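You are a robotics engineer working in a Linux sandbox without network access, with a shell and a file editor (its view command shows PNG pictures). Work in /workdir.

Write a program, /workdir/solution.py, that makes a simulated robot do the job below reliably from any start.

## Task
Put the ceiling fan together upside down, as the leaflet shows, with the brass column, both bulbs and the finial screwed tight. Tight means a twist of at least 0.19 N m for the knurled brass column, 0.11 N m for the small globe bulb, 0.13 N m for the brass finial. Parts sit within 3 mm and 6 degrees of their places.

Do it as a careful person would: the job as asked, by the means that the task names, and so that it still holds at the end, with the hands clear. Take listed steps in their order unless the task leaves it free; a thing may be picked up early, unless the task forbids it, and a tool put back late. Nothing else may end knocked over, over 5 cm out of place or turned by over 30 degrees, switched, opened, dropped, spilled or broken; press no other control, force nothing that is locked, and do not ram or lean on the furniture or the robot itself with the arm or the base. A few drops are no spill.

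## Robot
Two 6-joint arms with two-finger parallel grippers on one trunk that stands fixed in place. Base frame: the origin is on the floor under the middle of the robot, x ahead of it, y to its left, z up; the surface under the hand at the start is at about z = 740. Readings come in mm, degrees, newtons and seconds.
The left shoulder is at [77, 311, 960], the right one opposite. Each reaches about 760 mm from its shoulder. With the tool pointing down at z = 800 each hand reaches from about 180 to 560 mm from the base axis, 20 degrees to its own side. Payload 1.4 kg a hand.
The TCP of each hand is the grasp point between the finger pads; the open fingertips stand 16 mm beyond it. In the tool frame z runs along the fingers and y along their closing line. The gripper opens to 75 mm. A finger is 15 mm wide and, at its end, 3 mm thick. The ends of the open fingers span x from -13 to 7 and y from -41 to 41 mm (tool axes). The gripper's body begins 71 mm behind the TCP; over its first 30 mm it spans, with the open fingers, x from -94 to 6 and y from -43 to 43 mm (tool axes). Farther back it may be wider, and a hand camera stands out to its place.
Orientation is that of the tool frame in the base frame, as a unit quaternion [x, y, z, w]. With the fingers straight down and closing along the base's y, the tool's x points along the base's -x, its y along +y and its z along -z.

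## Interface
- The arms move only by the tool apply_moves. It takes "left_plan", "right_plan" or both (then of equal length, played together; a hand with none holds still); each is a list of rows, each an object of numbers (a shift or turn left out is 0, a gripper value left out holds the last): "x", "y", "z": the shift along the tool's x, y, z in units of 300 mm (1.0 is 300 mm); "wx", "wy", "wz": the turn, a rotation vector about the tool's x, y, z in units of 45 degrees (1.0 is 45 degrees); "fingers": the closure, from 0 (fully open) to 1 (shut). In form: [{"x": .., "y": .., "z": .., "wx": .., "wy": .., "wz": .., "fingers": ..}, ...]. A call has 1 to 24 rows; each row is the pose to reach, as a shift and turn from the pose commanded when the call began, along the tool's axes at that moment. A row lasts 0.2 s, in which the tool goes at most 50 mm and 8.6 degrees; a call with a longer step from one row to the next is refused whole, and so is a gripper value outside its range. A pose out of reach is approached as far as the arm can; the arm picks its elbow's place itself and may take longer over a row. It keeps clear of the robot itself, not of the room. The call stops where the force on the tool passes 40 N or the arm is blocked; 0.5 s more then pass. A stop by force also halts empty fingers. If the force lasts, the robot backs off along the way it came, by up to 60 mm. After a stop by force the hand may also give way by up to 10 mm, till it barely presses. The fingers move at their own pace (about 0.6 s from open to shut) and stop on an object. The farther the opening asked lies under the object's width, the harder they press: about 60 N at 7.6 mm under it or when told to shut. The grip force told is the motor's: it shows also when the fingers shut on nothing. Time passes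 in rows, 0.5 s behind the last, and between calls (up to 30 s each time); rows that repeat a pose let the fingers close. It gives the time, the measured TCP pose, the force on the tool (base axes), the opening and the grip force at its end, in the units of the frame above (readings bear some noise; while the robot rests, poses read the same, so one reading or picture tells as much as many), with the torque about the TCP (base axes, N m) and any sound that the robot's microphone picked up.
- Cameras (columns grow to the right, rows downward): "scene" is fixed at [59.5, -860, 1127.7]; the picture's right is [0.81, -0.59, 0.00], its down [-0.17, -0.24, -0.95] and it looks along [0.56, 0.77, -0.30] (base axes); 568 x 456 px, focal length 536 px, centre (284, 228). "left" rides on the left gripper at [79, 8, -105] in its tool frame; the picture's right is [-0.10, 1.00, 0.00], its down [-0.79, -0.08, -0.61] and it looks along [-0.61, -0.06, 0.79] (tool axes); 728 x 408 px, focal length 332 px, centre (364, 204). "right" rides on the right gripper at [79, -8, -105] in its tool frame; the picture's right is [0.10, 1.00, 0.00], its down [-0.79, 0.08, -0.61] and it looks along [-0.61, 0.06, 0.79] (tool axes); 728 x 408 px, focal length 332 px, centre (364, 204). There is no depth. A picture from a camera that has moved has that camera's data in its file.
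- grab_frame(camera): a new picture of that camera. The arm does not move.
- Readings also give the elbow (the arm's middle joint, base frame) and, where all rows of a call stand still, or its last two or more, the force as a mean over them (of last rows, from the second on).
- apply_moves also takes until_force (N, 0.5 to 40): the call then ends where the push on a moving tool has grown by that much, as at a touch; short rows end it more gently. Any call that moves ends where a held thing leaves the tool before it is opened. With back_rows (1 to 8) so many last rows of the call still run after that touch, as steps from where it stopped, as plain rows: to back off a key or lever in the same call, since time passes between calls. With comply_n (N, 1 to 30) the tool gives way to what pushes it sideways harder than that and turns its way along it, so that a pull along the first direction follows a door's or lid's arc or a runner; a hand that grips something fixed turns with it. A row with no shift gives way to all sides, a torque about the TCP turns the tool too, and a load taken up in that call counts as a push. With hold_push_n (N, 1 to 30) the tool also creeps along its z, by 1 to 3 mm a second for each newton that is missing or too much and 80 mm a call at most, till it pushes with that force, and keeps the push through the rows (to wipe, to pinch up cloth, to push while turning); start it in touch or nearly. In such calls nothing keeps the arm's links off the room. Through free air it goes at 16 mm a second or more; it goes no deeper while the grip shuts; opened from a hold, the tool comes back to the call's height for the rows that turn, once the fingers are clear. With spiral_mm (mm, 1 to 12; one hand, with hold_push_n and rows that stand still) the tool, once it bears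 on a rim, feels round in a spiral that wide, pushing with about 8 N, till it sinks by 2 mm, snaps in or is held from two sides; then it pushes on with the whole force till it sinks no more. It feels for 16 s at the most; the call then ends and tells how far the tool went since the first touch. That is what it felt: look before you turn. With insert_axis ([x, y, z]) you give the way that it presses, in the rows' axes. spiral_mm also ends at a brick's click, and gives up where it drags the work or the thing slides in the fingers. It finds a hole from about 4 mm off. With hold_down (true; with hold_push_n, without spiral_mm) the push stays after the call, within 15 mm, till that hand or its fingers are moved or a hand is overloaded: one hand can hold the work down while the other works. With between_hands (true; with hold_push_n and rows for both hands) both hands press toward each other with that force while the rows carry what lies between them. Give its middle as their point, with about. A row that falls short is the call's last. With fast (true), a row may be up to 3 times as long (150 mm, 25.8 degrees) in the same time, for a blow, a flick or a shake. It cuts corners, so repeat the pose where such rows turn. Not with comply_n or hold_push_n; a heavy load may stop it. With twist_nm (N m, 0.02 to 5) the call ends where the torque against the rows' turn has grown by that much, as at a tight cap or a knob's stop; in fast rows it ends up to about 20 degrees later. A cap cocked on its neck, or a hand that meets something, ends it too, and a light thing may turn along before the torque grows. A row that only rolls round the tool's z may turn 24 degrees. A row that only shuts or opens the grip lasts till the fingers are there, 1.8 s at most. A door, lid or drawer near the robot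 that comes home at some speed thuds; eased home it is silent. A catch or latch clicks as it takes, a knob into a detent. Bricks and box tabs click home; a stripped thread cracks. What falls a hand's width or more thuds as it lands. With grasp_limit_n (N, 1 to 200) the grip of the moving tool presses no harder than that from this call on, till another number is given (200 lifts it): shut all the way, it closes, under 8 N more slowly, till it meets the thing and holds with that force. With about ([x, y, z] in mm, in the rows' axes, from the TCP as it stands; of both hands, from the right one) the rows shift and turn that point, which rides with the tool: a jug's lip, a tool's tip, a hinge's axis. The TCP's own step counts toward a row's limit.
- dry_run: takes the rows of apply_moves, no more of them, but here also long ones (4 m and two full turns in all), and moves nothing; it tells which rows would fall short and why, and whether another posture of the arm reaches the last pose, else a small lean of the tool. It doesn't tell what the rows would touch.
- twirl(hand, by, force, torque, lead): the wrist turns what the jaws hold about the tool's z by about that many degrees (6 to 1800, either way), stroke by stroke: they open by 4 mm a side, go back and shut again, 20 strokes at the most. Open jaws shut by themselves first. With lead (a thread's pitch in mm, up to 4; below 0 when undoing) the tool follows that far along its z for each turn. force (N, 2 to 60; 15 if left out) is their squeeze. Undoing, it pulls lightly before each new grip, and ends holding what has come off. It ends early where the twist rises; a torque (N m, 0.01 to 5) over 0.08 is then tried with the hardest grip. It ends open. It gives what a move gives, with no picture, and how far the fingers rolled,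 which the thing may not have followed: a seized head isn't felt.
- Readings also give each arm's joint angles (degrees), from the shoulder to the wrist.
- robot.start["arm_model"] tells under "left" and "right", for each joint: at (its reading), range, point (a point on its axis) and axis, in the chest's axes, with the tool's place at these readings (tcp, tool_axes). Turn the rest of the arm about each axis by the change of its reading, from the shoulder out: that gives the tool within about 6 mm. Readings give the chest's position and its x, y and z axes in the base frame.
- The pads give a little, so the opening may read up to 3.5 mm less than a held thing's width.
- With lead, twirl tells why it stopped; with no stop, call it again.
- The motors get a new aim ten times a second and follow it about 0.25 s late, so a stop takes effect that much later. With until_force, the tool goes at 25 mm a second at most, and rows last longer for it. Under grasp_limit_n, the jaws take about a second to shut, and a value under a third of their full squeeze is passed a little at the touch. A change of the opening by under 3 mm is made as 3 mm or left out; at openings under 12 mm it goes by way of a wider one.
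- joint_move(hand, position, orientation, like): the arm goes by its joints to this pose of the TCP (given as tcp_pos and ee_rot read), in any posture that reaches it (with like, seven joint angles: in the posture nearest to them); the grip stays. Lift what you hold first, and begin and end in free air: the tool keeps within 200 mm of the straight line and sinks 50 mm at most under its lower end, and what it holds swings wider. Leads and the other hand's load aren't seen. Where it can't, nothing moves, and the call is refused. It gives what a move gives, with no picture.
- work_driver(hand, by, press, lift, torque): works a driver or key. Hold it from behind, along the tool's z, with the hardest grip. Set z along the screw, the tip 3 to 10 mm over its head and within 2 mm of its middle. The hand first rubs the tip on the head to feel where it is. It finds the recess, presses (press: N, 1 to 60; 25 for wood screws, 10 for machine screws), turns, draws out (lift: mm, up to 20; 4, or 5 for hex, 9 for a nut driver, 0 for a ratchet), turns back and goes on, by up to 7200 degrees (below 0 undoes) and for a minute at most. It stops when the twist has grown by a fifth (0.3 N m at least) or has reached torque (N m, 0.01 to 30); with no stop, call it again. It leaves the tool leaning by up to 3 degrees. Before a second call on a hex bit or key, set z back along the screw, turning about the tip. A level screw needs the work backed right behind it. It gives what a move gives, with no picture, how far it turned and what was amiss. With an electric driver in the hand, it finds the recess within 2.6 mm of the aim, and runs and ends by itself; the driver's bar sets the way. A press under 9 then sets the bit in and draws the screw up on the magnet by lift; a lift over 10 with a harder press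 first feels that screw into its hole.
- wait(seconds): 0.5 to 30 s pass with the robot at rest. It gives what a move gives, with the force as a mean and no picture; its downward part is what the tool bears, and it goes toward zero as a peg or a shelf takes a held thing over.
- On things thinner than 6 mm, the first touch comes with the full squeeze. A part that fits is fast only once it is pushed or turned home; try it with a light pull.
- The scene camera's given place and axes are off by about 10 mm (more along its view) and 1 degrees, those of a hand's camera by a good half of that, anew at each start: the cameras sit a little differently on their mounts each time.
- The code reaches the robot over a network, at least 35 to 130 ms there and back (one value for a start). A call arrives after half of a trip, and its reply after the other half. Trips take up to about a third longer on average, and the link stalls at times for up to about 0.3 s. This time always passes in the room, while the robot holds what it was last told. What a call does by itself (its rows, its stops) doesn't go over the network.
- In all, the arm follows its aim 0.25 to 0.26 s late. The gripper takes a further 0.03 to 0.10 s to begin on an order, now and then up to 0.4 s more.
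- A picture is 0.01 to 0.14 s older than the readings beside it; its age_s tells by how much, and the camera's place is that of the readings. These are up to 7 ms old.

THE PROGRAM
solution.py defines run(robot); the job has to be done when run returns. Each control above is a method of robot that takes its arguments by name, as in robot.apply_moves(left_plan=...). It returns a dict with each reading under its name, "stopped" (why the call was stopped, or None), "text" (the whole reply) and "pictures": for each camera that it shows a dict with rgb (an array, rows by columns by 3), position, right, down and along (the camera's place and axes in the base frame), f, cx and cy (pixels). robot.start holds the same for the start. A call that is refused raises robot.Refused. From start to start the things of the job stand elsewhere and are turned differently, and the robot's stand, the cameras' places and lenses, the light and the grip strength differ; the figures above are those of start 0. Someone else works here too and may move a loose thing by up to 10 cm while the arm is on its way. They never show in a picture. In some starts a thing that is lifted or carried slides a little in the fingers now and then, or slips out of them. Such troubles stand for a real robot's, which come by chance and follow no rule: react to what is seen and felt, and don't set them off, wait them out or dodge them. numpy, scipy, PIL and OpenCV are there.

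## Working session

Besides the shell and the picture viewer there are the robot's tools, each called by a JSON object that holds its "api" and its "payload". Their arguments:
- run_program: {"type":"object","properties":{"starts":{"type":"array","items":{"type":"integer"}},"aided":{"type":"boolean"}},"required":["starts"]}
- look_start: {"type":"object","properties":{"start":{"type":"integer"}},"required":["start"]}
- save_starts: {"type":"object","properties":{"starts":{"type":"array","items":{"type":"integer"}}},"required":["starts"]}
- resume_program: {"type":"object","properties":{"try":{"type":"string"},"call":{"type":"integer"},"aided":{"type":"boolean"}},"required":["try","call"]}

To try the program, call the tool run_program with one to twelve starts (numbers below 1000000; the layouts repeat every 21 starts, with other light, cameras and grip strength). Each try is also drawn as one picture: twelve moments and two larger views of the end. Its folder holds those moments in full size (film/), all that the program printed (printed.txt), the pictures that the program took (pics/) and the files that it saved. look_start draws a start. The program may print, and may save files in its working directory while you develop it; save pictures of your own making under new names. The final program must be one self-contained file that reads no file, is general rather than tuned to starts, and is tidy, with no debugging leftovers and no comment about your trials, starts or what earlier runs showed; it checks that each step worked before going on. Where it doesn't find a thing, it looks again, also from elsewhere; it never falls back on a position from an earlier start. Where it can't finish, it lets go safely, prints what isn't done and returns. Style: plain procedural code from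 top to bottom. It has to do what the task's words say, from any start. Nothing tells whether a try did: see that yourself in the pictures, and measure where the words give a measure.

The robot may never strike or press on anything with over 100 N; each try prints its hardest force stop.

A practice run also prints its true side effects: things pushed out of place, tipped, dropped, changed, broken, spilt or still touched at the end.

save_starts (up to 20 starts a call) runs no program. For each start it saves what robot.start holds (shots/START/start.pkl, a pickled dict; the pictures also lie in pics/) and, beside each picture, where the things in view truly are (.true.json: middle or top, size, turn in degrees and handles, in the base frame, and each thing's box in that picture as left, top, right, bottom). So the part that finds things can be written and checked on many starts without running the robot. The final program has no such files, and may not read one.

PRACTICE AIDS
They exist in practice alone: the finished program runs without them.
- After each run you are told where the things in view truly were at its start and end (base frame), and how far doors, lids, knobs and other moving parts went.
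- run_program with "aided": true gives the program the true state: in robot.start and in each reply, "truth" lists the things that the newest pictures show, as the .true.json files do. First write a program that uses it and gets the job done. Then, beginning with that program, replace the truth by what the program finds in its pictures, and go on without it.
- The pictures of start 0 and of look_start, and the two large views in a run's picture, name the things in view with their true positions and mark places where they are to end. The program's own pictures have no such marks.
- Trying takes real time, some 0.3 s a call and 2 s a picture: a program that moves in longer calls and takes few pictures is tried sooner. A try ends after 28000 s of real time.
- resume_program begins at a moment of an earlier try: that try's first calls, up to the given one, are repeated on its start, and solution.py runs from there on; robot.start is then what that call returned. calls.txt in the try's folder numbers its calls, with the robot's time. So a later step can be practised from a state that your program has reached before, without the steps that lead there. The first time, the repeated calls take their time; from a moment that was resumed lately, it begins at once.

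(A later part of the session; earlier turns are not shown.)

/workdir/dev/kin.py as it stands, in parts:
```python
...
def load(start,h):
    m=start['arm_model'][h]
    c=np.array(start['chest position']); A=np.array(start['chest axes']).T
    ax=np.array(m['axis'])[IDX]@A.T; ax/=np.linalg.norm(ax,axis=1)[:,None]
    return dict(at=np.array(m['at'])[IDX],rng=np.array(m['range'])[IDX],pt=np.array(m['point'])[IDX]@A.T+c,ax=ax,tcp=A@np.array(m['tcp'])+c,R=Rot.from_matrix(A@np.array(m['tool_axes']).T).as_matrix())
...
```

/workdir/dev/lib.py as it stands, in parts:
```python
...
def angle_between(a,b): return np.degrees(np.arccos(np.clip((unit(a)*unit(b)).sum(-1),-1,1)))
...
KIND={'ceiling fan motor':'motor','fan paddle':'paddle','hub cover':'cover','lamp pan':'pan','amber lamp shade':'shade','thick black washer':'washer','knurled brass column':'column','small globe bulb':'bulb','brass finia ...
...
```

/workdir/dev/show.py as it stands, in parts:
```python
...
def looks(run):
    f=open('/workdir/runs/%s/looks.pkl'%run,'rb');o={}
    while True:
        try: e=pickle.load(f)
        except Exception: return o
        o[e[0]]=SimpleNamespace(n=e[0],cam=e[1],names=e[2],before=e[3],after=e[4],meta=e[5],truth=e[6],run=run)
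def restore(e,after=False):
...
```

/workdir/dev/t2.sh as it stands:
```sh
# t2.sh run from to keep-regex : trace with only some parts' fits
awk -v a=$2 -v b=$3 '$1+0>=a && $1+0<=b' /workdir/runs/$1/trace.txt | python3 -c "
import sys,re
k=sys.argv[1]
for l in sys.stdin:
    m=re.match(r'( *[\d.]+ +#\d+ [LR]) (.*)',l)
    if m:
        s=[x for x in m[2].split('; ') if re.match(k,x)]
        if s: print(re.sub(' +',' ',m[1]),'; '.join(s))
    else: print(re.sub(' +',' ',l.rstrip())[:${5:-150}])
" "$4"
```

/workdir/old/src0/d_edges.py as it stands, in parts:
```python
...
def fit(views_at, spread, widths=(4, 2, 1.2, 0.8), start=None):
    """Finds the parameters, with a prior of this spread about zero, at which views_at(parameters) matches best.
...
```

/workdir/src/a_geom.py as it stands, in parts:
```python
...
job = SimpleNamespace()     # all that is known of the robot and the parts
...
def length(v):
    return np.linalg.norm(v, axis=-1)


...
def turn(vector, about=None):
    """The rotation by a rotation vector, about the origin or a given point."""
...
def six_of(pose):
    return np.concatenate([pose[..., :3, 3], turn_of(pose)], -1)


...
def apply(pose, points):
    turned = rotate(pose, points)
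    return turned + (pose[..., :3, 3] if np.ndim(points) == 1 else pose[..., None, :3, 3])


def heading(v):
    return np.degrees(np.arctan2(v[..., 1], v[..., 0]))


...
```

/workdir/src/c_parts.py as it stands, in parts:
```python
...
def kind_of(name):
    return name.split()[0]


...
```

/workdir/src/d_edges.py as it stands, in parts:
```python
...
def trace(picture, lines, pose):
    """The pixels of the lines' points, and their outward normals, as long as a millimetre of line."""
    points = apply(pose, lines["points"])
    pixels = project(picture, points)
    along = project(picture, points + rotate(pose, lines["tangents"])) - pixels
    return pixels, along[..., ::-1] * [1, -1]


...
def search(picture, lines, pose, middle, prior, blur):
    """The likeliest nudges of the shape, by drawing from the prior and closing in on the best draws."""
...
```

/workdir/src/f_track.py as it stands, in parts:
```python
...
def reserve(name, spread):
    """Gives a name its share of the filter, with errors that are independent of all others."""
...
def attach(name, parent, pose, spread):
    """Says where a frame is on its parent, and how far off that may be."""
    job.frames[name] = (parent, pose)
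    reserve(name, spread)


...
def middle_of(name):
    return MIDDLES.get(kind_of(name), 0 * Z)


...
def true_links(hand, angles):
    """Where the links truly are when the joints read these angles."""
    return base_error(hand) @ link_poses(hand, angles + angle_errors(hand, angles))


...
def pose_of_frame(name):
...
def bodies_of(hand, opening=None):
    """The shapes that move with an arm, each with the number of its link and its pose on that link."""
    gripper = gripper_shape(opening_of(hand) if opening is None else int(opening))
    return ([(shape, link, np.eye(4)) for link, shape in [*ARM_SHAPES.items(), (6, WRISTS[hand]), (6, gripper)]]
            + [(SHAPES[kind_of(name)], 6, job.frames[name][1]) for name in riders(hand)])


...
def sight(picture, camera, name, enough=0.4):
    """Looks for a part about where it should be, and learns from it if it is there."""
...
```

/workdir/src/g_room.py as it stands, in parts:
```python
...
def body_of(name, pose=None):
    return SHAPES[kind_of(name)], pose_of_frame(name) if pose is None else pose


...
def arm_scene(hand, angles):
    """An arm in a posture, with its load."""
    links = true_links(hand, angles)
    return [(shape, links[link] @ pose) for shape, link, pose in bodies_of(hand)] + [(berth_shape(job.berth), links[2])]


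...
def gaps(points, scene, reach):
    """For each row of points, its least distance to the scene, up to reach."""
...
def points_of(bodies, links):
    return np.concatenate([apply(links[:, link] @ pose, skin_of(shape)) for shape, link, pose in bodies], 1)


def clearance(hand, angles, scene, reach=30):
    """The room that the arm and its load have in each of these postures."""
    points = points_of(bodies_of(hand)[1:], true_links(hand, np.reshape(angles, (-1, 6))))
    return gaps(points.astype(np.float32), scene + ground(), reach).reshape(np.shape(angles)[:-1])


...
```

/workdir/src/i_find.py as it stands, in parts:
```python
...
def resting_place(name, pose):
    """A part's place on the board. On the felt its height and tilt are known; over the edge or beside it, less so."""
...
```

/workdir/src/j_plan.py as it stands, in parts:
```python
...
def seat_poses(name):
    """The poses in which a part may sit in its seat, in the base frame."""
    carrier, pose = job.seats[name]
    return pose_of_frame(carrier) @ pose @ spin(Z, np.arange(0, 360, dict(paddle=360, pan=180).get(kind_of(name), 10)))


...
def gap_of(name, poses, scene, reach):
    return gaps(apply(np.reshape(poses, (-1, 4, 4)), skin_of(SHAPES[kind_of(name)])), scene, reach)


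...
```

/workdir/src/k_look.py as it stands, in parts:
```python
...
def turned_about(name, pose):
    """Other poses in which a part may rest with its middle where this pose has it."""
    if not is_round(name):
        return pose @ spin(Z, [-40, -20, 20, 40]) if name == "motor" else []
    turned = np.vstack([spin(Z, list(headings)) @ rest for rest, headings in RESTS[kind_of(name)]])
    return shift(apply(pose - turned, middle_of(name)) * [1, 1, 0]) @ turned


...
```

View /workdir/v/m.png

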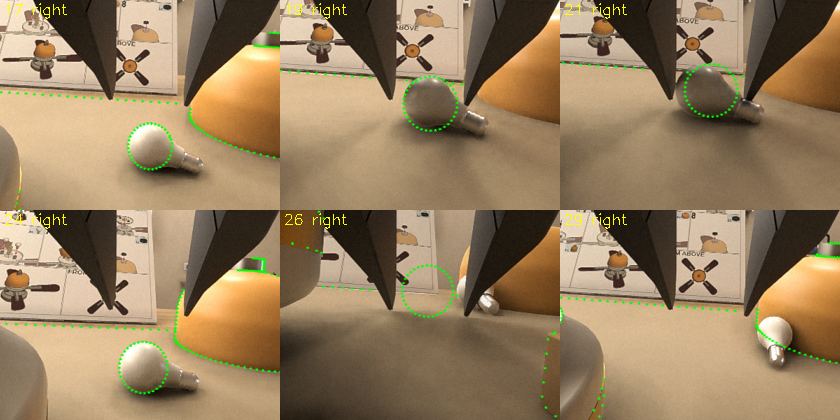

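```bash
cd /workdir; cat src/d_edges.py; cd dev; cat > b4.py <<'EOF'
from show import *
run,n,name=sys.argv[1],int(sys.argv[2]),sys.argv[3]
e=looks(run)[n];p=restore(e,False)
for k in ['motor','board']: sight(p,e.cam,k)
pose=job.frames[name][1]
print([(t['centre'],t['yaw'],t['tilt']) for t in e.truth if KIND.get(t['name'])==kind_of(name)])
places = [("board", pose, resting_place(name,pose)[2])] + [resting_place(name, other) for other in turned_about(name, pose)]
for pl in places:
    attach(name,*pl);s=fit(p,e.cam,name);W=pose_of_frame(name)
    print('head %4.0f tilt %3.0f am %3.0f sh %.2f ev %5.1f'%(heading(W[:3,2]),angle_between(W[:3,2],Z),s.amount,s.share,s.evidence),s.six.round(1))
EOF
python b4.py 019_start100 17 "bulb 1"
```

```text
# ---------------------------------------------------------------- fitting shapes to pictures
# Poses here are in the camera's frame. Blinds are the (shape, pose, margin) of what may hide a shape.

BEVEL = 0.9     # how far a seen edge may lie outside or inside the true one


def prepare(picture):
    """Adds what the edge search needs to a camera's picture."""
    smooth = cv2.GaussianBlur(picture["rgb"].astype(np.float32), (0, 0), 0.7)
    channels = cv2.transform(smooth, np.array([[1 / 3, 1 / 3, 1 / 3], [1, -1, 0], [0, 1, -1]]))
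    slopes = [cv2.Sobel(channels, cv2.CV_32F, *d, scale=0.125) for d in ((1, 0), (0, 1))]
    return dict(rgb=smooth, floor=1.5 + 0.025 * channels[..., 0], slopes=slopes, f=picture["f"],
                centre=np.array([picture["cx"], picture["cy"]]) - 0.5)


def project(picture, points):
    return points[..., :2] / np.maximum(points[..., 2:], 1.0) * picture["f"] + picture["centre"]


def inside(picture, pixels, border=3):
    height, width = picture["floor"].shape
    return ((pixels > border) & (pixels < [width - 1 - border, height - 1 - border])).all(-1)


def sample(image, pixels):
    pixels = pixels.astype(np.float32)
    return cv2.remap(image, pixels[..., 0], pixels[..., 1], cv2.INTER_LINEAR, borderMode=cv2.BORDER_REPLICATE)


def visible_lines(picture, shape, pose, blinds):
    """The points on the shape's lines that the picture can show; their tangents keep the shape on one side."""
    rows, shown = contour(shape, inv(pose)[:3, 3])
    points = apply(pose, rows[:, :3])
    keep = np.flatnonzero(shown & (points[:, 2] > 25) & inside(picture, project(picture, points)))
    for other, other_pose, margin in [(shape, pose, -0.4), *blinds]:
        back = inv(other_pose)
        keep = keep[~hidden(apply(back, points[keep]), back[:3, 3], other, margin)]
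    rows = rows[keep]
    side = (np.cross(rows[:, 3:6], rows[:, :3] - inv(pose)[:3, 3]) * rows[:, 6:9]).sum(1)
    lines = dict(points=rows[:, :3], tangents=rows[:, 3:6] * np.where(side < 0, -1, 1)[:, None],
                 normals=unit(rows[:, 6:9]), tones=rows[:, 10])
    return dict(lines, weights=np.minimum(1, length(trace(picture, lines, pose)[1]) * rows[:, 9] / 4))


def trace(picture, lines, pose):
    """The pixels of the lines' points, and their outward normals, as long as a millimetre of line."""
    points = apply(pose, lines["points"])
    pixels = project(picture, points)
    along = project(picture, points + rotate(pose, lines["tangents"])) - pixels
    return pixels, along[..., ::-1] * [1, -1]


def edge_candidates(picture, pixels, normals, tones, reach):
    """Offsets along each normal at which the contrast peaks, and how much each is like such an edge."""
    steps = np.arange(-reach - 1, reach + 1.1, 1.0)
    pixels = pixels[:, None] + steps[:, None] * normals[:, None]
    slope_x, slope_y = (sample(slope, pixels) for slope in picture["slopes"])
    across = slope_x * normals[:, None, :1] + slope_y * normals[:, None, 1:]
    contrast = length(across)
    aligned = contrast ** 2 / ((slope_x ** 2 + slope_y ** 2).sum(2) + 0.3)
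    likeness = contrast ** 2 / (contrast ** 2 + sample(picture["floor"], pixels) ** 2) * aligned ** 4
    likeness *= np.where(across[..., 0] * tones[:, None] > 0, 0.15, 1.0)
    before, here, after = contrast[:, :-2], contrast[:, 1:-1], contrast[:, 2:]
    peak = (here > before) & (here >= after)
    offsets = steps[1:-1] + peak * 0.5 * (before - after) / np.minimum(before - 2 * here + after, -1e-6)
    return offsets, peak * likeness[:, 1:-1] * np.sqrt(here / (here.max(1, keepdims=True) + 1e-6))


def edge_distances(picture):
    """For 24 directions, each pixel's distance to an edge that gets lighter that way; then to one of either sense."""
    if "distances" not in picture:
        slopes = [(slope * (100 / picture["floor"][..., None])).astype(np.int16) for slope in picture["slopes"]]
        rows, columns = np.nonzero(cv2.Canny(*slopes, 60, 110, L2gradient=True))
        slope = np.stack([s[rows, columns] for s in picture["slopes"]], -1)
        strongest = slope[np.arange(len(rows)), length(slope).argmax(1)]
        direction = heading(strongest) + 180 * ((strongest * slope[:, 0]).sum(1) < 0)
        maps = []
        for angle in range(0, 360, 15):
            blank, these = np.ones(picture["floor"].shape, np.uint8), np.abs(wrap(direction - angle)) < 16
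            blank[rows[these], columns[these]] = 0
            maps.append(cv2.convertScaleAbs(cv2.distanceTransform(blank, cv2.DIST_L2, 3).clip(0, 60), alpha=4))
        picture["distances"] = np.stack(maps + [np.minimum(maps[k], maps[k - 12]) for k in range(24)])
    return picture["distances"]


def overlap(picture, lines, poses, slack):
    """The share of the lines that lies within about slack pixels of a like edge, for each of the poses."""
    pixels, normals = trace(picture, lines, poses)
    seen = inside(picture, pixels)
    layer = np.round(heading(normals) / 15).astype(int) % 24 + 24 * (lines["tones"] == 0)
    columns, rows = np.moveaxis(np.round(pixels).astype(int) * seen[..., None], -1, 0)
    closeness = np.exp(-0.5 * (np.arange(256) / 4 / slack) ** 2)[edge_distances(picture)[layer, rows, columns]]
    return np.where(seen, closeness, 0.25) @ lines["weights"] / lines["weights"].sum()


def pixel_rates(picture, lines, pose, middle):
    """How far each line point moves along its normal as the shape is nudged about its middle, and as it swells."""
    pixels, normals = trace(picture, lines, pose)
    probes = [*apply(nudge(0.01 * np.eye(6), middle) @ pose, lines["points"]),
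              apply(pose, lines["points"] + 0.01 * lines["normals"])]
    return pixels, unit(normals), 100 * ((project(picture, np.array(probes)) - pixels) * unit(normals)).sum(-1).T


def search(picture, lines, pose, middle, prior, blur):
    """The likeliest nudges of the shape, by drawing from the prior and closing in on the best draws."""
    some = {key: values[::1 + len(values) // 90] for key, values in lines.items()}
    root, dice = np.linalg.cholesky(prior), np.random.default_rng(0)
    parents, scale = np.zeros((1, 6)), 1.3
    while True:
        draws = parents[np.arange(900) % len(parents)] + dice.normal(size=(900, 6)) * scale
        draws[:len(parents)] = parents
        slack = max(1.3, 0.3 * blur * scale)
        scores = 40 * overlap(picture, some, nudge(draws @ root.T, middle) @ pose, slack) - (draws ** 2).sum(1) / 2
        order = np.argsort(-scores)
        if blur * scale < 2:
            return draws[order[:8]].mean(0) @ root.T
        parents, scale = draws[order[:int(6 + 40 * scale)]], scale * 0.45


def align(picture, shape, pose, middle, prior, blinds):
    """Nudges a shape onto the picture's edges, given the covariance of that nudge.

    Bevels and glints make a part look a little thicker or thinner, so the shape may also swell.
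    Returns the nudge, its new covariance, the amount of line in view and the share of it that matches.
    """
    six, swell, firmness = np.zeros(6), 0.0, np.linalg.inv(block_diag(prior, BEVEL ** 2))
    lines = visible_lines(picture, shape, pose, blinds)
    if lines["weights"].sum() < 4:
        return six, prior, 0.0, 0.0
    rates = pixel_rates(picture, lines, pose, middle)[2][:, :6]
    blur = np.sqrt(np.average(((rates @ prior) * rates).sum(1), weights=lines["weights"]))
    if blur > 1.5:
        six = search(picture, lines, pose, middle, prior, blur)
    for stage, width in enumerate((2.0, 1.3, 0.9, 0.7)):
        now = nudge(six, middle) @ pose
        if stage in (0, 2):
            lines = visible_lines(picture, shape, now, blinds)
        if lines["weights"].sum() < 4:
            return 0 * six, prior, 0.0, 0.0
        pixels, normals, rates = pixel_rates(picture, lines, now, middle + six[:3])
        pixels = pixels + normals * rates[:, 6:] * swell
        offsets, likeness = edge_candidates(picture, pixels, normals, lines["tones"], int(2.5 * width + 1.5))
        step = np.zeros(7)
        for _ in range(5):
            share = likeness * np.exp(-0.5 * ((offsets - (rates @ step)[:, None]) / width) ** 2)
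            total = share.sum(1)
            aims = (share * offsets).sum(1) / (total + 1e-9)
            trust = lines["weights"] * total / (total + 0.2) / (0.5 + width ** 2)
            normal = firmness + rates.T @ (rates * trust[:, None])
            step = np.linalg.solve(normal, rates.T @ (aims * trust) - firmness @ np.r_[six, swell])
        six, swell = np.r_[six[:3] + step[:3], turn_of(turn(step[3:6]) @ turn(six[3:]))], swell + step[6]
    return six, np.linalg.inv(normal)[:6, :6], lines["weights"].sum(), np.average(total.clip(0, 1), weights=lines["weights"])
[([517.0, -246.0, 761.0], 141.0, 74), ([668.0, -212.0, 761.0], -68.0, 74)]
head  157 tilt  74 am  37 sh 0.51 ev   7.9 [-1.7 -0.5 -1.8  0.  -0.5  0.1]
head    0 tilt  74 am  61 sh 0.24 ev  -3.6 [-0.2 -1.2 -4.6  1.6 -6.9  1.5]
head   20 tilt  74 am  60 sh 0.30 ev  -0.5 [-1.2 -1.4 -5.9  1.1 -6.7  1.1]
head   40 tilt  74 am  57 sh 0.34 ev   1.9 [-2.5 -1.2 -5.6 -0.5  6.8 -1.3]
head   60 tilt  74 am  52 sh 0.52 ev  10.7 [-3.  -0.9 -4.5 -1.2 19.4 -4.2]
head   80 tilt  74 am  52 sh 0.52 ev  11.5 [-3.1 -1.1 -4.  -0.1  2.  -0.5]
head  100 tilt  74 am  52 sh 0.52 ev  11.1 [ -3.1  -1.   -4.3   1.1 -16.6   3.7]
head  120 tilt  74 am  60 sh 0.35 ev   3.1 [-2.6 -0.6 -2.7 -0.5  7.4 -1.5]
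head  140 tilt  74 am  40 sh 0.48 ev   6.9 [-1.8 -0.5 -1.8 -0.2 13.9 -2.1]
head  160 tilt  74 am  36 sh 0.52 ev   8.1 [-1.6 -0.4 -1.7 -0.   0.2 -0. ]
head -180 tilt  74 am  36 sh 0.52 ev   8.0 [-0.8 -0.4 -1.6 -0.   0.  -0. ]
head -160 tilt  74 am  39 sh 0.53 ev   8.8 [ 0.  -0.3 -1.6  0.1 -2.2  0.4]
head -140 tilt  74 am  61 sh 0.47 ev  10.0 [ 0.6 -0.3 -1.9  0.7 -6.8  1. ]
head -120 tilt  74 am  61 sh 0.39 ev   5.1 [  0.9  -0.4  -2.2   1.3 -19.1   3.2]
head -100 tilt  74 am  53 sh 0.33 ev   1.7 [ 1.8 -0.6 -3.4  0.  -0.2  0. ]
head  -80 tilt  74 am  51 sh 0.31 ev   0.3 [ 1.8 -0.7 -3.9  0.4 -5.5  1.2]
head  -60 tilt  74 am  57 sh 0.30 ev  -0.2 [ 1.2 -0.9 -5.1 -0.4  5.8 -1.2]
head  -40 tilt  74 am  58 sh 0.32 ev   0.8 [ 1.  -1.  -5.3  0.5 -4.9  1.1]
head  -20 tilt  74 am  60 sh 0.32 ev   1.0 [ 0.5 -1.1 -5.8  0.7 -6.7  1.4]
```

```bash
cd /workdir/dev; cat > b5.py <<'EOF'
from show import *
run,name,a,b=sys.argv[1],sys.argv[2],int(sys.argv[3]),int(sys.argv[4])
L=looks(run)
for n in range(a,b):
    e=L[n]
    if name in e.names and name in e.after['frames']:
        restore(e,True);W=pose_of_frame(name);c=apply(W,middle_of(name))
        tr=sorted([t for t in e.truth if KIND.get(t['name'])==kind_of(name)],key=lambda t:length(np.array(t['centre'])-c))[:1]
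        print(n,e.cam,'t %.0f'%e.before['reply']['t'],c.round(),'head %.0f tilt %.0f'%(heading(W[:3,2]),angle_between(W[:3,2],Z)),[(t['centre'],t['yaw'],t['tilt']) for t in tr])
print(tr)
EOF
python b5.py 019_start100 "bulb 1" 1 20; bash t2.sh 019_start100 0 80 "B1" 150 | grep "#"
```

```text
2 left t 14 [ 674. -201.  764.] head 156 tilt 74 [([668.0, -212.0, 761.0], -68.0, 74)]
6 right t 30 [ 674. -197.  764.] head 156 tilt 74 [([668.0, -212.0, 761.0], -68.0, 74)]
7 right t 33 [ 675. -196.  764.] head 157 tilt 74 [([668.0, -212.0, 761.0], -68.0, 74)]
8 right t 36 [ 674. -196.  764.] head 157 tilt 74 [([668.0, -212.0, 761.0], -68.0, 74)]
17 right t 85 [ 674. -197.  764.] head 158 tilt 74 [([668.0, -212.0, 761.0], -68.0, 74)]
18 right t 89 [ 673. -197.  764.] head 159 tilt 74 [([668.0, -212.0, 761.0], -68.0, 74)]
19 right t 91 [ 673. -197.  764.] head 158 tilt 74 [([675.0, -210.0, 761.0], -35.0, 74)]
[{'name': 'small globe bulb', 'centre': [675.0, -210.0, 761.0], 'size': [32.0, 32.0, 54.0], 'yaw': -35.0, 'tilt': 74, 'foot_top_z': [732.0, 790.0]}]
 14.4 #2 L B1 25/0.57[-1.4 0.7 1.1]
 29.7 #6 R B1 32/0.39
 32.8 #7 R B1 30/0.34
 35.9 #8 R B1 14/0.21
```

```bash
cd /workdir/dev; for n in 6 7 8; do python b4.py 019_start100 $n "bulb 1" | awk 'NR>1{printf "%s:%s/%s=%s  ",$2,$6,$8,$10} END{print ""}'; done; cat a13.py; python show.py 019_start100 "2,6,7,8" 0.7 2
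```

```text
156:32/0.38=2.7  0:31/0.31=0.2  20:31/0.32=0.5  40:30/0.38=1.9  60:27/0.64=8.6  80:27/0.65=9.4  100:27/0.63=8.4  120:27/0.48=4.4  140:31/0.35=1.6  160:32/0.41=3.5  -180:33/0.48=5.8  -160:33/0.49=6.2  -140:32/0.48=5.7  -120:31/0.41=3.5  -100:28/0.32=0.4  -80:27/0.33=0.6  -60:27/0.37=1.8  -40:30/0.37=2.0  -20:30/0.35=1.3  
156:30/0.33=0.8  0:32/0.31=0.1  20:32/0.29=-0.3  40:32/0.31=0.1  60:31/0.57=7.7  80:31/0.57=8.3  100:31/0.55=7.3  120:28/0.39=2.4  140:30/0.33=1.0  160:31/0.32=0.7  -180:33/0.44=4.6  -160:23/0.43=3.1  -140:24/0.43=2.9  -120:34/0.45=5.2  -100:34/0.37=2.3  -80:30/0.31=0.3  -60:29/0.33=0.7  -40:29/0.36=1.7  -20:32/0.36=1.9  
157:15/0.23=-1.1  0:9/0.32=0.1  20:13/0.19=-1.4  40:14/0.19=-1.6  60:13/0.30=-0.0  80:13/0.37=0.8  100:11/0.39=1.0  120:12/0.24=-0.8  140:12/0.17=-1.6  160:16/0.23=-1.1  -180:9/0.31=-0.0  -160:7/0.37=0.5  -140:7/0.35=0.4  -120:7/0.32=0.2  -100:7/0.33=0.2  -80:7/0.34=0.2  -60:7/0.37=0.5  -40:8/0.34=0.3  -20:8/0.37=0.5  
from show import *
import re
for run in sys.argv[1:]:
    T=open('/workdir/runs/%s/trace.txt'%run).read().split('\n');L=looks(run);name=None;out=[];N=0;t0=time.time()
    for i,l in enumerate(T):
        m=re.search(r'> take (\w+) ([a-z]+(?: \d)?) \[',l)
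        if m: name=m[2]
        if '> shove' in l: name='motor'
        if '> put_in' in l: name=None
        m=re.search(r'#(\d+) [LR]',l)
        if m and name:
            e=L[int(m[1])];p=restore(e,False)
            if name in job.frames and is_loose(name):
                N+=1
                if name!='motor':
                    for k in ['motor','board']: sight(p,e.cam,k)
                b=job.frames[name][1];seek(p,e.cam,name);old=e.after['frames'].get(name,(0,None))[1];new=job.frames.get(name,(0,None))[1]
                ax=2 if is_round(name) else 0
                d=lambda T:'gone' if T is None else '%s h%.0f t%.0f'%(apply(T,middle_of(name))[:2].round(),heading(T[:3,ax]) if T[2,ax]<.99 else 0,angle_between(T[:3,2],Z))
                if (old is None)!=(new is None) or old is not None and (length(apply(old-new,middle_of(name)))>3 or angle_between(old[:3,ax],new[:3,ax])>7):
                    res=next((x for x in T[i:i+12] if 'close_on' in x or 'FAILED' in x),'')
                    print(run[-3:],e.n,name,'before',d(b),'old',d(old),'new',d(new),'|',res.strip()[7:60],flush=True)
            name=None
    print(run,N,'%.0fs'%(time.time()-t0),flush=True)
```

View /workdir/v/m.png

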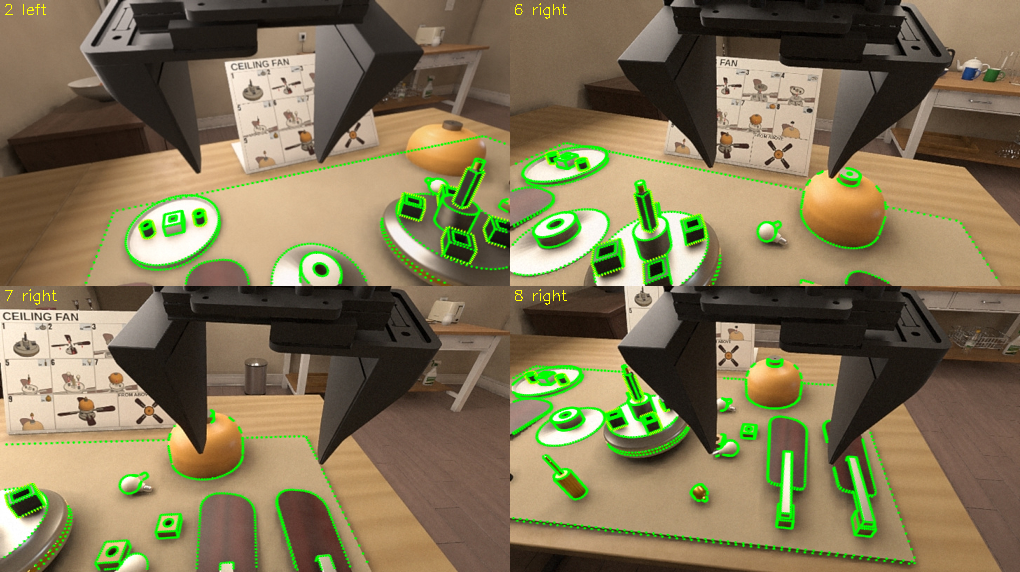

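```bash
cd /workdir/dev; cat > b6.py <<'EOF'
from show import *
import glob
runs=sorted(r.split('/')[-1] for r in glob.glob('/workdir/runs/01[89]_start*'))[int(sys.argv[1])::2]
out=[]
for run in runs:
    L=looks(run);T=open('/workdir/runs/%s/trace.txt'%run).read().split('\n');sought={};name=None
    for l in T:
        m=re.search(r'> take (\w+) ([a-z]+(?: \d)?) \[',l) if 're' in globals() or (re:=__import__('re')) else None
        if m: name=m[2]
        m=re.search(r'#(\d+) [LR]',l)
        if m and name: sought[int(m[1])]=name;name=None
    for n,e in L.items():
        if len(set(e.names))<5 and n not in sought: continue
        todo=[k for k in ('bulb 1','bulb 2','finial') if k in e.names and e.after['frames'].get(k,(0,))[0]=='board' and e.after['frames'][k][1][2,2]<.7]
        if not todo or not any(k in e.before['frames'] or True for k in todo): continue
        p=restore(e,True)
        for name in todo:
            if name not in job.slots: reserve(name,[1]*6)
            pose=job.frames[name][1];kept=job.cov.copy()
            attach(name,'board',pose,resting_place(name,pose)[2])
            s=fit(p,e.cam,name)
            if s.amount>12:
                rows=[]
                for pl in [resting_place(name, o) for o in turned_about(name, pose)]:
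                    attach(name,*pl);q=fit(p,e.cam,name);A=pl[1][:3,2];d=(q.gain@q.six)[job.slots[name]];A=turn(d[3:])[:3,:3]@A
                    rows.append((heading(A),angle_between(A,Z),q.amount,q.share,q.evidence))
                attach(name,'board',pose,resting_place(name,pose)[2]);c=apply(pose_of_frame(name),middle_of(name))
                tr=sorted([t for t in e.truth if KIND.get(t['name'])==kind_of(name)],key=lambda t:length(np.array(t['centre'])-c))[:1]
                out.append(dict(run=run,n=n,name=name,sought=sought.get(n)==name,head=heading(pose[:3,2]),tilt=angle_between(pose[:3,2],Z),am=s.amount,sh=s.share,ev=s.evidence,rows=np.array(rows),truth=tr[0] if tr else None,c=c))
            job.frames[name]=('board',pose);job.cov=kept
    print(run,len(out),flush=True)
    pickle.dump(out,open('votes%s.pkl'%sys.argv[1],'wb'))
EOF
sed -i '1a import re' b6.py; sed -i "s/ if 're' in globals() or (re:=__import__('re')) else None//" b6.py
(OMP_NUM_THREADS=1 python b6.py 0 > b6_0.txt 2>&1 &); (OMP_NUM_THREADS=1 python b6.py 1 > b6_1.txt 2>&1 &) ; cd ..; bash dev/t2.sh 019_start92 505 740 "P4" 170 | grep -v "settle\|look_twice" | cut -c1-190
```

```text
 507.8 STOPPED stopped in row 19 (right hand): the arm was blocked; the commanded pose is now the measured one
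 510.1 = miss_of_motor [-5.4 0] 2.3 motor[495 0 835] y-21 t0
 514.0 #118 R P4 121/0.66
 514.0 = miss_of_motor [-5.7 0.6] 2.4 motor[495 0 835] y-21 t0
 514.0 > put_in paddle 4
 514.0 = best_fitting_grasp 0.56 left [349 432 786 2 -165 0]
 514.0 > take left paddle 4 [30 0 14 0 -168 0]
 522.1 #119 L P4 129/0.79[-0.6 0.4 1.5]
 524.5 #120 L P4 90/0.60[0.6 -0.3 0.7]
 526.5 #121 L P4 79/0.56
 528.4 #122 L P4 75/0.46
 530.4 #123 L P4 75/0.49
 531.6 FAILED in close_on : the fingers did not get the paddle 4
 531.6 > clear_hands
 537.5 #124 L P4 179/0.50[0.5 0.5 -1.6]
 537.5 > shove [454 12 749 0 0 71]
 537.5 = miss_of_motor [-29.8 12.5] 2.4 motor[495 0 835] y-21 t0
 554.3 = close_on F[1.2 1.7 1.8] M[-0.52 0.22 -0.23] o12.0 g53 [76.7 -0.9 95 -101.6 -101.8 40.1] motor[495 0 835] y-21 t0
 554.3 = miss_of_motor [-29.7 12.4] 2.4 motor[495 0 835] y-21 t0
 554.3 = miss_of_motor [-29.7 12.4] 2.4 motor[495 0 835] y-21 t0
 558.3 = miss_of_motor [0.7 3.7] -0.7 motor[464 10 835] y-18 t0
 562.3 = miss_of_motor [0.3 2.5] -0.7 motor[464 10 835] y-18 t0
 562.3 > put_in paddle 4
 562.3 = best_fitting_grasp 0.36 left [348 432 786 2 -177 2]
 562.3 > take left paddle 4 [29 0 14 0 180 0]
 569.5 #133 L P4 131/0.76[-0.1 0.6 1.5]
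 571.9 #134 L P4 100/0.71
 574.0 #135 L P4 100/0.66
 575.9 #136 L P4 98/0.64
 577.7 #137 L P4 99/0.67
 579.1 = close_on F[-0.4 0.1 0.2] M[0.04 -0.03 0.06] o17.4 g53 [23.3 -0.3 11.8 0.6 179 0.6] motor[464 10 835] y-18 t0 paddle[447 434 764] y2 t3 paddle[384 164 828] y117 t
 581.3 #138 L P4 60/0.47[-0.8 0 -0.4]
 590.9 #139 L P4 70/0.52[-0.3 -1.4 -0.6]
 595.6 #140 R P4 180/0.55
 595.6 > enter left paddle 4 [407 -14 835 0 0 -153]
 598.6 #141 L P4 60/0.45
 598.6 #142 R P4 184/0.54
 609.1 #143 L P4 61/0.45
 609.1 #144 R P4 186/0.58
 621.7 = line_up [-0.7 0.2 18.4 2.7 -4.4 -2.2] F[3.3 -1.6 -0.2] M[0.03 -0.15 0.07] o17.4 g53
 623.4 = sink [-0.7 0.5 17.6 3 -4.9 -2.2] F[2.3 -0.9 1.5] M[0.09 -0.12 0.1] o17.4 g53
 625.2 = sink [-0.6 0.5 17.5 3.3 -5.3 -2.1] F[1.5 -0.3 -0.4] M[0.04 -0.14 0.12] o17.4 g53
 630.0 = rub [-0.5 -0.3 16.7 3.4 -6 -2] F[1.5 -0.9 2] M[0.04 -0.15 0.15] o17.4 g53
 630.0 #145 L P4 57/0.45
 630.0 #146 R P4 169/0.58
 632.5 = swing 0.0855704 yaw -155.7 [-8.6 4.4 30.1 4.5 -5.2 -2.3] F[0.8 0.5 -1.2] M[0.06 -0.1 -0.01] o17.4 g53
 634.7 #147 L P4 61/0.46
 634.7 #148 R P4 185/0.54
 645.9 #149 L P4 61/0.45
 645.9 #150 R P4 186/0.57
 670.4 = line_up [-4 -6 23.7 7.4 -10.5 -5.6] F[-0.1 -1 -1.1] M[-0.02 -0.09 0.01] o17.4 g52
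 672.4 = sink [-7.6 -8.4 22.4 7.7 -10.6 -6.3] F[-0.1 -0.2 2.2] M[0.05 -0.12 0] o17.4 g53
 673.9 FAILED in rub : the left arm was stopped: it fell short of its aim
 673.9 > clear_hands
 677.1 > lay_down left paddle 4 [319 430 773 -1 3 1]
 686.3 #151 L P4 75/0.52[0.3 -1.7 4.9]
 689.2 FAILED in lay_down : something lies where the paddle 4 was to go
 689.2 > clear_hands
 691.2 > lay_down left paddle 4 [375 358 766 -10 6 -22]
 693.8 #152 L P4 76/0.60[0.2 0 1.8]
 702.6 #153 L P4 115/0.51[0.8 2.3 -1.9]
 705.4 #154 L P4 141/0.67[-0.5 -0.4 1.8]
 708.8 #155 L P4 175/0.54[1.7 0.8 -4.3]
 713.6 #156 R P4 21/0.52
 713.6 > shove [478 0 749 0 0 71]
 713.6 = miss_of_motor [25.1 -9.3] -0.6 motor[464 10 835] y-18 t0
 732.0 = close_on F[0.5 0.7 -0.3] M[-0.19 -0.18 -0.09] o12.0 g53 [80.1 -0.1 92.1 -101.7 -101.7 40.7] motor[464 10 835] y-18 t0
 732.0 = miss_of_motor [25.3 -9.4] -0.6 motor[464 10 835] y-18 t0
 732.0 = miss_of_motor [25.3 -9.4] -0.6 motor[464 10 835] y-18 t0
 734.9 STOPPED stopped in row 9 (left hand): the arm was blocked; the commanded pose is now the measured one
 737.2 = miss_of_motor [14 -5.3] 0.2 motor[475 5 835] y-19 t0
 737.2 = miss_of_motor [14 -5.3] 0.2 motor[475 5 835] y-19 t0
```

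```bash
cd /workdir; bash dev/t2.sh 019_start86 1065 1100 "B1" 220; cat dev/calls.py | head -20
```

```text
1066.2 #244 R B1 40/0.48
1066.2 #245 L B1 26/0.32
1066.2 = look_twice [5.2 4.2 33.8 2 -1.6 0] F[0.6 -0.4 -0.2] M[0.02 0.01 0] o30.6 g36
1069.5 = settle [0.03 -0.13 0.33 0.05 -0.32 0.19][-1.1 0.7 18.7 0.7 -0.2 0]
1069.5 #246 R B1 40/0.42
1069.5 #247 L B1 24/0.37
1069.5 = look_twice [-0.9 -0.2 18.4 0.6 -0.2 0] F[-1 -0.5 -0.1] M[-0.01 0.04 0.03] o30.6 g36
1072.6 = settle [-0.06 0 -0.01 -0.36 -0.2 0][1.1 1.6 20.7 1.3 -0.7 0]
1075.0 = settle [-0.04 -0.02 0.02 -0.62 0 0.01][1.6 1.7 21.1 1.4 -0.8 0]
1077.3 = settle [0 -0.02 0.04 -0.53 0.15 -0.01][1.2 1.2 20.7 1.2 -0.7 0]
1079.7 = settle [-0.05 0.01 -0.04 -0.09 0.14 -0.1][0.9 0 19.8 0.9 -0.5 0]
1079.7 = line_up [0.9 0 19.8 0.9 -0.5 0] F[0.6 0.9 -0.5] M[-0.01 -0.01 0] o30.6 g36
1081.9 = sink [-0.2 -0.2 8.1 -0.1 0.3 0] F[0 -0.2 -1.5] M[-0.01 -0.01 -0.01] o30.6 g36
1081.9 #248 R B1 32/0.52
1081.9 #249 L B1 15/0.37
1081.9 = look_twice [-0.1 0.1 8 0.1 0.4 0] F[0 -0.2 -1.5] M[-0.01 -0.01 -0.01] o30.6 g36
1087.0 FAILED in swing : the right arm was stopped: it fell short of its aim
1087.0 > clear_hands
1088.7 FAILED in clear_hands : the right arm was stopped: it fell short of its aim
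1088.7 > clear_hands
1090.7 > lay_down right bulb 1 [419 -243 754 -6 74 8]
1099.0 #250 R B1 39/0.33
import sys,pickle,numpy as np
run,t0,t1=sys.argv[1],float(sys.argv[2]),float(sys.argv[3])
f=open('/workdir/runs/%s/log.pkl'%run,'rb');i=-1
F=lambda v,d=1:'['+' '.join('%g'%round(float(x),d) for x in v)+']'
while True:
    try: n,k,r=pickle.load(f)
    except Exception: break
    i+=1
    if 't' in r and t0<=r['t']<=t1 and 'left_tcp_pos' in r:
        h='left' if 'left_plan' in k or k.get('hand')=='left' else 'right'
        p=k.get(h+'_plan',[])
        print(i,'%.1f'%r['t'],n,h,len(p),p[0].get('fingers','') if p else '',k.get('grasp_limit_n',''),'tcp',F(r[h+'_tcp_pos']),'o',r[h+'_opening'],'g',r[h+'_grasp_force'],'F',F(r[h+'_contact_force']),'M',F(r[h+'_torque'],2),r.get('stopped') or '')
```

```bash
cd /workdir/dev; cat > b7.py <<'EOF'
import sys,pickle,re
run,t0,t1=sys.argv[1],float(sys.argv[2]),float(sys.argv[3])
f=open('/workdir/runs/%s/log.pkl'%run,'rb')
while True:
    try: n,k,r=pickle.load(f)
    except Exception: break
    if 't' in r and t0<=r['t']<=t1 and 'left_tcp_pos' in r:
        h='left' if 'left_plan' in k or k.get('hand')=='left' else 'right'
        x=[l for l in r['text'].split('\n') if re.search('reach|short|limit|clear',l)]
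        print('%.1f'%r['t'],n,h,len(k.get(h+'_plan',[])),r[h+'_joint angles'],r[h+'_opening'],x)
EOF
python b7.py 019_start86 1081 1092; python b7.py 019_start92 529 532;  python b7.py 019_start92 670 675; cat ../src/m_screw.py; grep -n "LOWEST\|HIGHEST" ../src/e_kin.py
```

```text
1081.9 apply_moves right 8 [51.5, 31.6, 0.0, 95.6, -2.9, 138.2, 22.7] 30.6 []
1087.0 apply_moves right 19 [54.3, 48.1, 0.0, 61.6, 44.6, 154.9, 57.5] 30.6 ['right hand out of reach, approached as far as the arm can: row 19 (row 19: the arm would meet the other arm; short by 9.0 mm and 1.0 degrees)']
1087.9 apply_moves right 7 [54.3, 48.2, 0.0, 61.5, 44.6, 154.9, 57.5] 30.6 ['right hand out of reach, approached as far as the arm can: row 1 (row 1: the arm would meet the other arm; short by 28.0 mm and 1.0 degrees)']
1088.7 joint_move right 0 [54.2, 48.1, 0.0, 61.5, 44.6, 155.0, 57.5] 30.6 []
1090.7 apply_moves right 7 [53.7, 48.4, 0.0, 57.6, 50.9, 150.3, 58.6] 30.6 []
530.4 apply_moves left 6 [-19.0, 45.7, 0.0, 93.0, 56.8, 95.1, -16.1] 38.4 []
531.6 apply_moves left 1 [-19.0, 45.6, 0.0, 93.0, 56.5, 95.9, -16.4] 25.8 []
670.4 apply_moves left 9 [54.7, 42.6, 0.0, 75.1, 61.0, 101.0, -103.0] 17.4 []
672.4 apply_moves left 7 [55.4, 42.6, 0.0, 75.3, 60.9, 101.2, -103.0] 17.4 []
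673.2 apply_moves left 21 [55.4, 42.6, 0.0, 75.4, 60.7, 101.2, -103.0] 17.4 ['left hand out of reach, approached as far as the arm can: row 1 (row 1: the arm would meet the other arm; short by 6.0 mm and 1.0 degrees)']
673.9 joint_move left 0 [55.3, 42.6, 0.0, 75.3, 60.8, 101.3, -103.0] 17.4 []


# ---------------------------------------------------------------- screwing
# The arms can't stand a hand upright over the fan. So a slanting hand rolls the loose part down its thread
# between the fingers, and then grips it and swings round its axis to tighten it.

MARGIN = 0.12       # N m more than tight, as the joints' friction shows in the twist that is read


def swing(hand, name, angle, **options):
    """Swings the hand round a part's axis."""
    if abs(angle) > 3:
        turns = spin(Z, np.linspace(0, angle, int(abs(angle) / 3) + 2)[1:], seat_pose(name)[:3, 3])
        follow(hand, angles_for(hand, turns @ tool_of(hand)), 0.4, free=False, **options)


def bites(hand, name):
    """Turns an entered part into its thread, and tries with a light pull whether that holds it."""
    swing(hand, name, -SWING, push=-3 * Z)
    follow(hand, [job.angles[hand]], free=False)
    tool, height = tool_of(hand), offset(name)[2]
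    slide(hand, shift(10 * Z) @ tool, 0.2, push=Z, free=False)
    look_twice(hand, name)
    if offset(name)[2] > height + 5:
        return False
    slide(hand, tool, 0.3, free=False)
    look_twice(hand, name)
    return True


def roll(hand, name, grasp):
    """Strokes a part with the left finger going out and with the right one coming back, which turns it clockwise."""
    tool = shift(-THREADS[kind_of(name)].below * Z) @ pose_of_frame(name) @ grasp
    out = unit(tool[:3, 2] * [1, 1, 0])
    places = np.r_[0, np.tile([0, 0.25, 0.75, 1, 1, 0.75, 0.25, 0], 5), 0]
    sides = np.r_[0, np.tile(np.repeat([-1, 1], 4), 5), 0]
    drive(hand, angles_for(hand, shift(np.outer(places, out) * STROKE) @ tool),
          push=3.5 * np.outer(sides, np.cross(Z, out)), free=False)


def roll_down(hand, name, grasp):
    """Rolls a part down till it is home or sinks no more."""
    advance, heights = THREADS[kind_of(name)].advance, [np.inf, offset(name)[2]]
    set_fingers(hand, GRIPS[kind_of(name)].width + 4)
    for _ in range(16):
        roll(hand, name, grasp)
        carrier, pose = job.frames[name]
        job.frames[name] = (carrier, shift(-np.clip(heights[-1], 0, advance) * Z) @ pose)
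        loosen(name, [0, 0, 0.7 * advance, 0, 0, 0])
        make_sure(hand, name)
        heights.append(offset(name)[2])
        if not 0.3 < heights[-1] < heights[-3] - 0.5 * advance:
            return


def twist_of(hand, axis):
    """The twist with which the hand is turning clockwise about an upright axis through this point."""
    lever = (tool_of(hand)[:3, 3] - axis) / 1000
    return job.reply[hand + "_torque"][2] + np.cross(lever, job.reply[hand + "_contact_force"])[2]


def tighten(hand, name, wanted, before):
    """Grips a part hard and swings it round, step by step, till it bears the wanted twist. Returns the twist reached.

    The readings are noisy, so the two highest count.
    """
    own = THREADS[kind_of(name)]
    close_on(hand, name, own.squeeze)
    tool, axis, angle, twists, reached = tool_of(hand), seat_pose(name)[:3, 3], 0.0, [0.0], 0.0
    while angle < SWING and reached < wanted:
        step = np.clip(30 * (wanted - max(twists[-1], before)), 3, own.step)
        angles = np.linspace(angle, min(angle + step, SWING), 3)[1:]
        drive(hand, angles_for(hand, spin(Z, -angles, axis) @ tool), twist=-np.clip(twists[-1], 0, wanted), free=False)
        twists.append(twist_of(hand, axis))
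        angle, reached = angles[-1], max(np.sort(twists)[-2:].mean(), max(twists) - 0.08)
    set_fingers(hand, GRIPS[kind_of(name)].width + 12)
    return reached


def screw_tight(name):
    """Screws a part down till it bears more than the tight twist. Much more than that would turn the whole fan."""
    hand, rolling, gripping = best_turning_grasp(name)
    approach(hand, name, rolling)
    tight, margin, twist = THREADS[kind_of(name)].tight, MARGIN, 0.0
    for _ in range(20):
        if twist < 0.11:
            roll_down(hand, name, rolling)
        slide(hand, pose_of_frame(name) @ gripping, 0.3)
        twist = tighten(hand, name, tight + margin, twist)
        loosen("motor", [0.5, 0.5, 0, 0, 0, 1])
        slide(hand, pose_of_frame(name) @ rolling, 0.3)
        make_sure(hand, name)
        if twist >= tight + margin:
            leave(hand)
            make_sure(hand, name)
            if offset(name)[2] > 4:
                raise Failed("the %s binds before it is home" % name)
            print("The %s is tight, at about %.2f N m." % (name, twist))
            return
        if twist > tight + 0.05:
            margin = max(margin - 0.02, 0.06)
    raise Failed("the %s does not get tight" % name)
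10:LOWEST, HIGHEST = np.array([-120, -88, 22, -88, -88, -118]), np.array([120, 118, 175, 88, 88, 118])
```

```bash
cd /workdir/dev; python show.py 019_start92 "123,-124,140,142,146,150" 0.62 2 "(0,0,728,408)"
```

```text
(no output)
```

View /workdir/v/m.png

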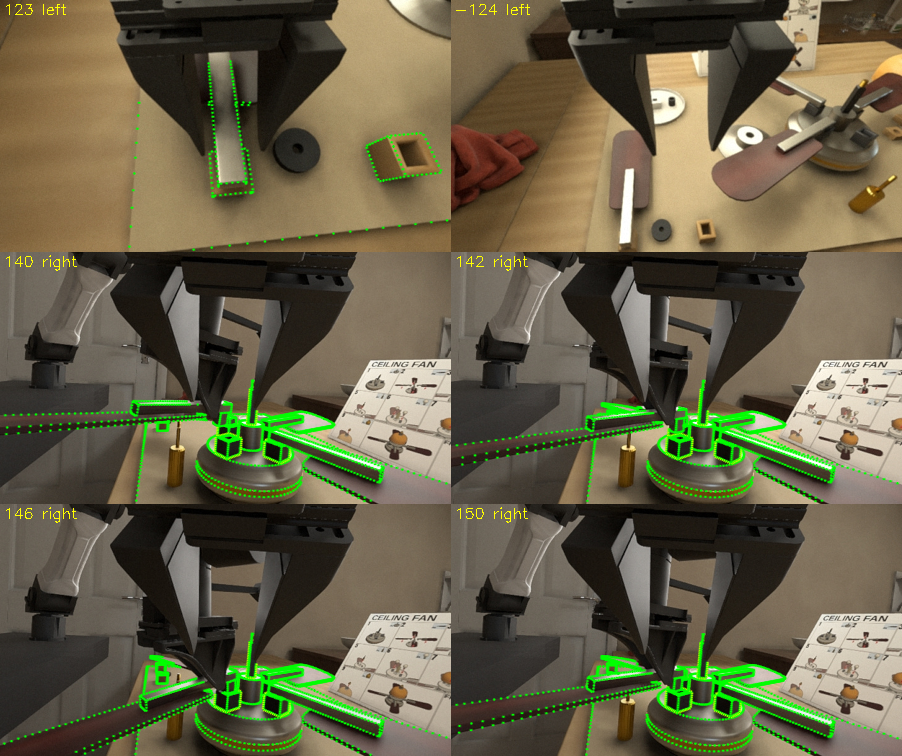

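```bash
cd /workdir/dev; python calls.py 019_start92 526 534 | cut -c1-170; bash t2.sh 019_start92 595 674 "xx" 150 | grep "settle\|look_twice" | sed 's/ o17.*//' | head -32; cat > b8.py <<'EOF'
from show import *
L=looks('019_start92')
for n in (132,140,142,146,150):
    e=L[n];restore(e,True);T=pose_of_frame('column')
    print(n,T[:3,3].round(),[(t['centre'],t['tilt']) for t in e.truth if KIND.get(t['name'])=='column'],'motor',six_of(pose_of_frame('motor')).round(),'gap held',gap_of('column',T,[body_of('paddle 4')],30).round(1),'gap seat',gap_of('column',T,[body_of('paddle 4',seat_poses('paddle 4')[0])],30).round(1),
      'arms',clearance('left',job.angles['left'],arm_scene('right',job.angles['right']),80).round(),gaps(points_of(bodies_of('left')[1:],true_links('left',job.angles['left'][None])),arm_scene('right',job.angles['right']),90).round(),job.angles['left'].round(),job.angles['right'].round())
EOF
python b8.py
```

```text
314 526.5 apply_moves left 6   tcp [349.7 429.2 781.6] o 38.4 g 0.0 F [1.2 -0.4 -1.6] M [-0.02 0 0.06] 
316 528.4 apply_moves left 5   tcp [345.2 427.2 781.1] o 38.4 g 0.1 F [0.2 0 0.2] M [0 -0.02 0.03] 
318 530.4 apply_moves left 6   tcp [345.7 426.7 781.5] o 38.4 g 0.1 F [0.7 0.4 0.5] M [-0.04 0.01 0.03] 
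320 531.6 apply_moves left 1 1.0 200 tcp [346 430 781.6] o 25.8 g 52.9 F [1.8 0.8 0.1] M [-0.05 0.04 0.05] 
321 532.4 apply_moves left 1 0.4933333333333333 200 tcp [345.9 430.1 781.6] o 37.8 g 0.1 F [0.9 0.3 0.2] M [0.04 -0.01 0] 
 598.6 = look_twice [-8.8 -7.3 32.3 -1.5 -0.5 0] F[0.2 0.5 -1.7] M[0.04 -0.08 0.02]
 601.6 = settle [-1.34 -0.83 2.01 -0.12 0.82 -0.23][-14.2 -4.6 23.4 -0.4 0.7 -1.1]
 603.9 = settle [-1.13 -0.88 2.53 -0.47 0.62 -0.44][-13.2 -1.8 21.8 -0.2 0.7 -0.7]
 606.5 = settle [-0.94 -0.5 2.01 -0.74 0.34 -0.22][-9.2 -2.8 21.6 -0.3 0.2 -0.7]
 609.1 = settle [-0.47 -0.36 1.68 0.07 0.34 0.28][-7.8 1.2 21.8 0.1 0.6 -0.7]
 609.1 = look_twice [-6.9 1.5 22.2 0.3 0.4 -0.6] F[0.9 0.4 -1.7] M[0.1 -0.08 0]
 612.2 = settle [-0.3 -0.09 0.92 -0.89 -0.3 0.1][-1 -1.6 21 0.2 -1.6 -1]
 614.6 = settle [-0.34 -0.01 0.23 -0.21 -0.26 -0.01][-1.2 -1.6 20.9 0.7 -2.2 -1.3]
 616.9 = settle [-0.32 -0.02 0.33 -0.17 -0.33 -0.09][-1.4 -0.8 20.7 1.4 -2.8 -1.6]
 619.3 = settle [-0.34 -0.01 0.44 -0.48 -0.44 0][-0.8 -1.3 20.1 1.8 -3.6 -1.9]
 621.7 = settle [-0.35 -0.04 0.79 -0.69 -0.76 0][-0.7 0.2 18.4 2.7 -4.4 -2.2]
 630.0 = look_twice [0.9 0.8 17.4 3.6 -6.4 -1.6] F[1.5 -0.9 2] M[0.04 -0.15 0.15]
 634.7 = look_twice [-10.7 -5.9 27.1 -1 0 -0.3] F[0 0.1 -1.5] M[0.05 -0.06 0.03]
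 638.2 = settle [-0.55 -0.31 1.41 0.39 0.63 -0.2][-9.4 0.7 22.3 0 0.9 -0.4]
 640.7 = settle [-0.5 -0.51 2 -0.32 0.35 0.21][-7.8 0.8 21.6 0 0.4 -0.7]
 643.3 = settle [-0.58 -0.55 1.83 0.03 0.45 -0.09][-9.1 0.9 22.5 0 0.6 -0.5]
 645.9 = settle [-0.5 -0.26 1.49 0.1 0.36 -0.08][-7.8 0.9 21.9 0.1 0.6 -0.4]
 645.9 = look_twice [-7.3 1.1 21.9 0.2 0.5 -0.4] F[0.5 1.1 -1.5] M[-0.01 -0.06 0]
 649.1 = settle [-0.48 -0.03 0.49 -0.76 -0.02 0.01][-1.7 -4.5 22.2 -0.2 -1.6 -0.9]
 651.4 = settle [-0.55 0.01 0.34 -0.37 -0.11 -0.01][-2.5 -3.8 21.9 0.9 -2.4 -1.4]
 653.8 = settle [-0.52 -0.1 0.35 -0.39 0.16 0][-2.8 -4.4 22.5 1.5 -3.3 -1.9]
 656.2 = settle [-0.48 -0.01 0.41 -0.55 0.06 0.01][-2.1 -4.3 22.6 2.4 -4.4 -2.4]
 658.5 = settle [-0.47 -0.02 0.33 0.23 0.1 0][-4 -1.8 22.6 3.7 -4.8 -2.9]
 661.0 = settle [-0.46 -0.03 0.39 0.09 0.06 0][-3.6 -1.9 22.8 4.4 -5.8 -3.3]
 663.4 = settle [-0.53 0 0.48 -0.59 0.02 0.01][-2.3 -4.4 22.7 4.7 -7 -3.8]
 665.7 = settle [-0.68 -0.07 0.21 0.82 0.26 -0.1][-6.6 -1.9 23.6 6.2 -7.2 -4.4]
 668.1 = settle [-0.59 0 0.8 -0.65 0.08 0][-3.5 -4.1 23.6 6.7 -9.2 -4.9]
 670.4 = settle [-0.76 -0.05 0.68 -0.71 0.14 0][-4 -6 23.7 7.4 -10.5 -5.6]
132 [337.  26. 749.] [([348.0, 26.0, 799.0], 0)] motor [454.  10. 749.   0.   0.  72.] gap held [30.] gap seat [29.] arms 80.0 [90.] [-42.  17. 104.  17. -15. -19.] [-10.  -7. 100.  71.  -1. -14.]
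140 [337.  26. 749.] [([348.0, 26.0, 799.0], 0)] motor [453.  10. 749.  -0.   0.  72.] gap held [30.] gap seat [29.] arms 32.0 [32.] [-49.  47.  59.  78.   4. 103.] [  9. -12. 135.  21. -41. -52.]
142 [337.  26. 749.] [([348.0, 26.0, 799.0], 0)] motor [453.  10. 749.  -0.   0.  72.] gap held [30.] gap seat [29.] arms 35.0 [35.] [-50.  42.  70.  66.   2. 102.] [  9. -12. 135.  21. -41. -52.]
146 [337.  26. 749.] [([348.0, 26.0, 799.0], 0)] motor [453.   9. 749.  -0.   0.  72.] gap held [27.9] gap seat [28.9] arms 25.0 [25.] [-52.  43.  74.  61.  -5. 102.] [  9. -13. 135.  21. -41. -52.]
150 [337.  26. 749.] [([348.0, 26.0, 799.0], 0)] motor [453.   9. 749.  -0.   0.  72.] gap held [30.] gap seat [28.9] arms 39.0 [39.] [-49.  43.  71.  66.   2. 103.] [  9. -13. 135.  21. -41. -52.]
```

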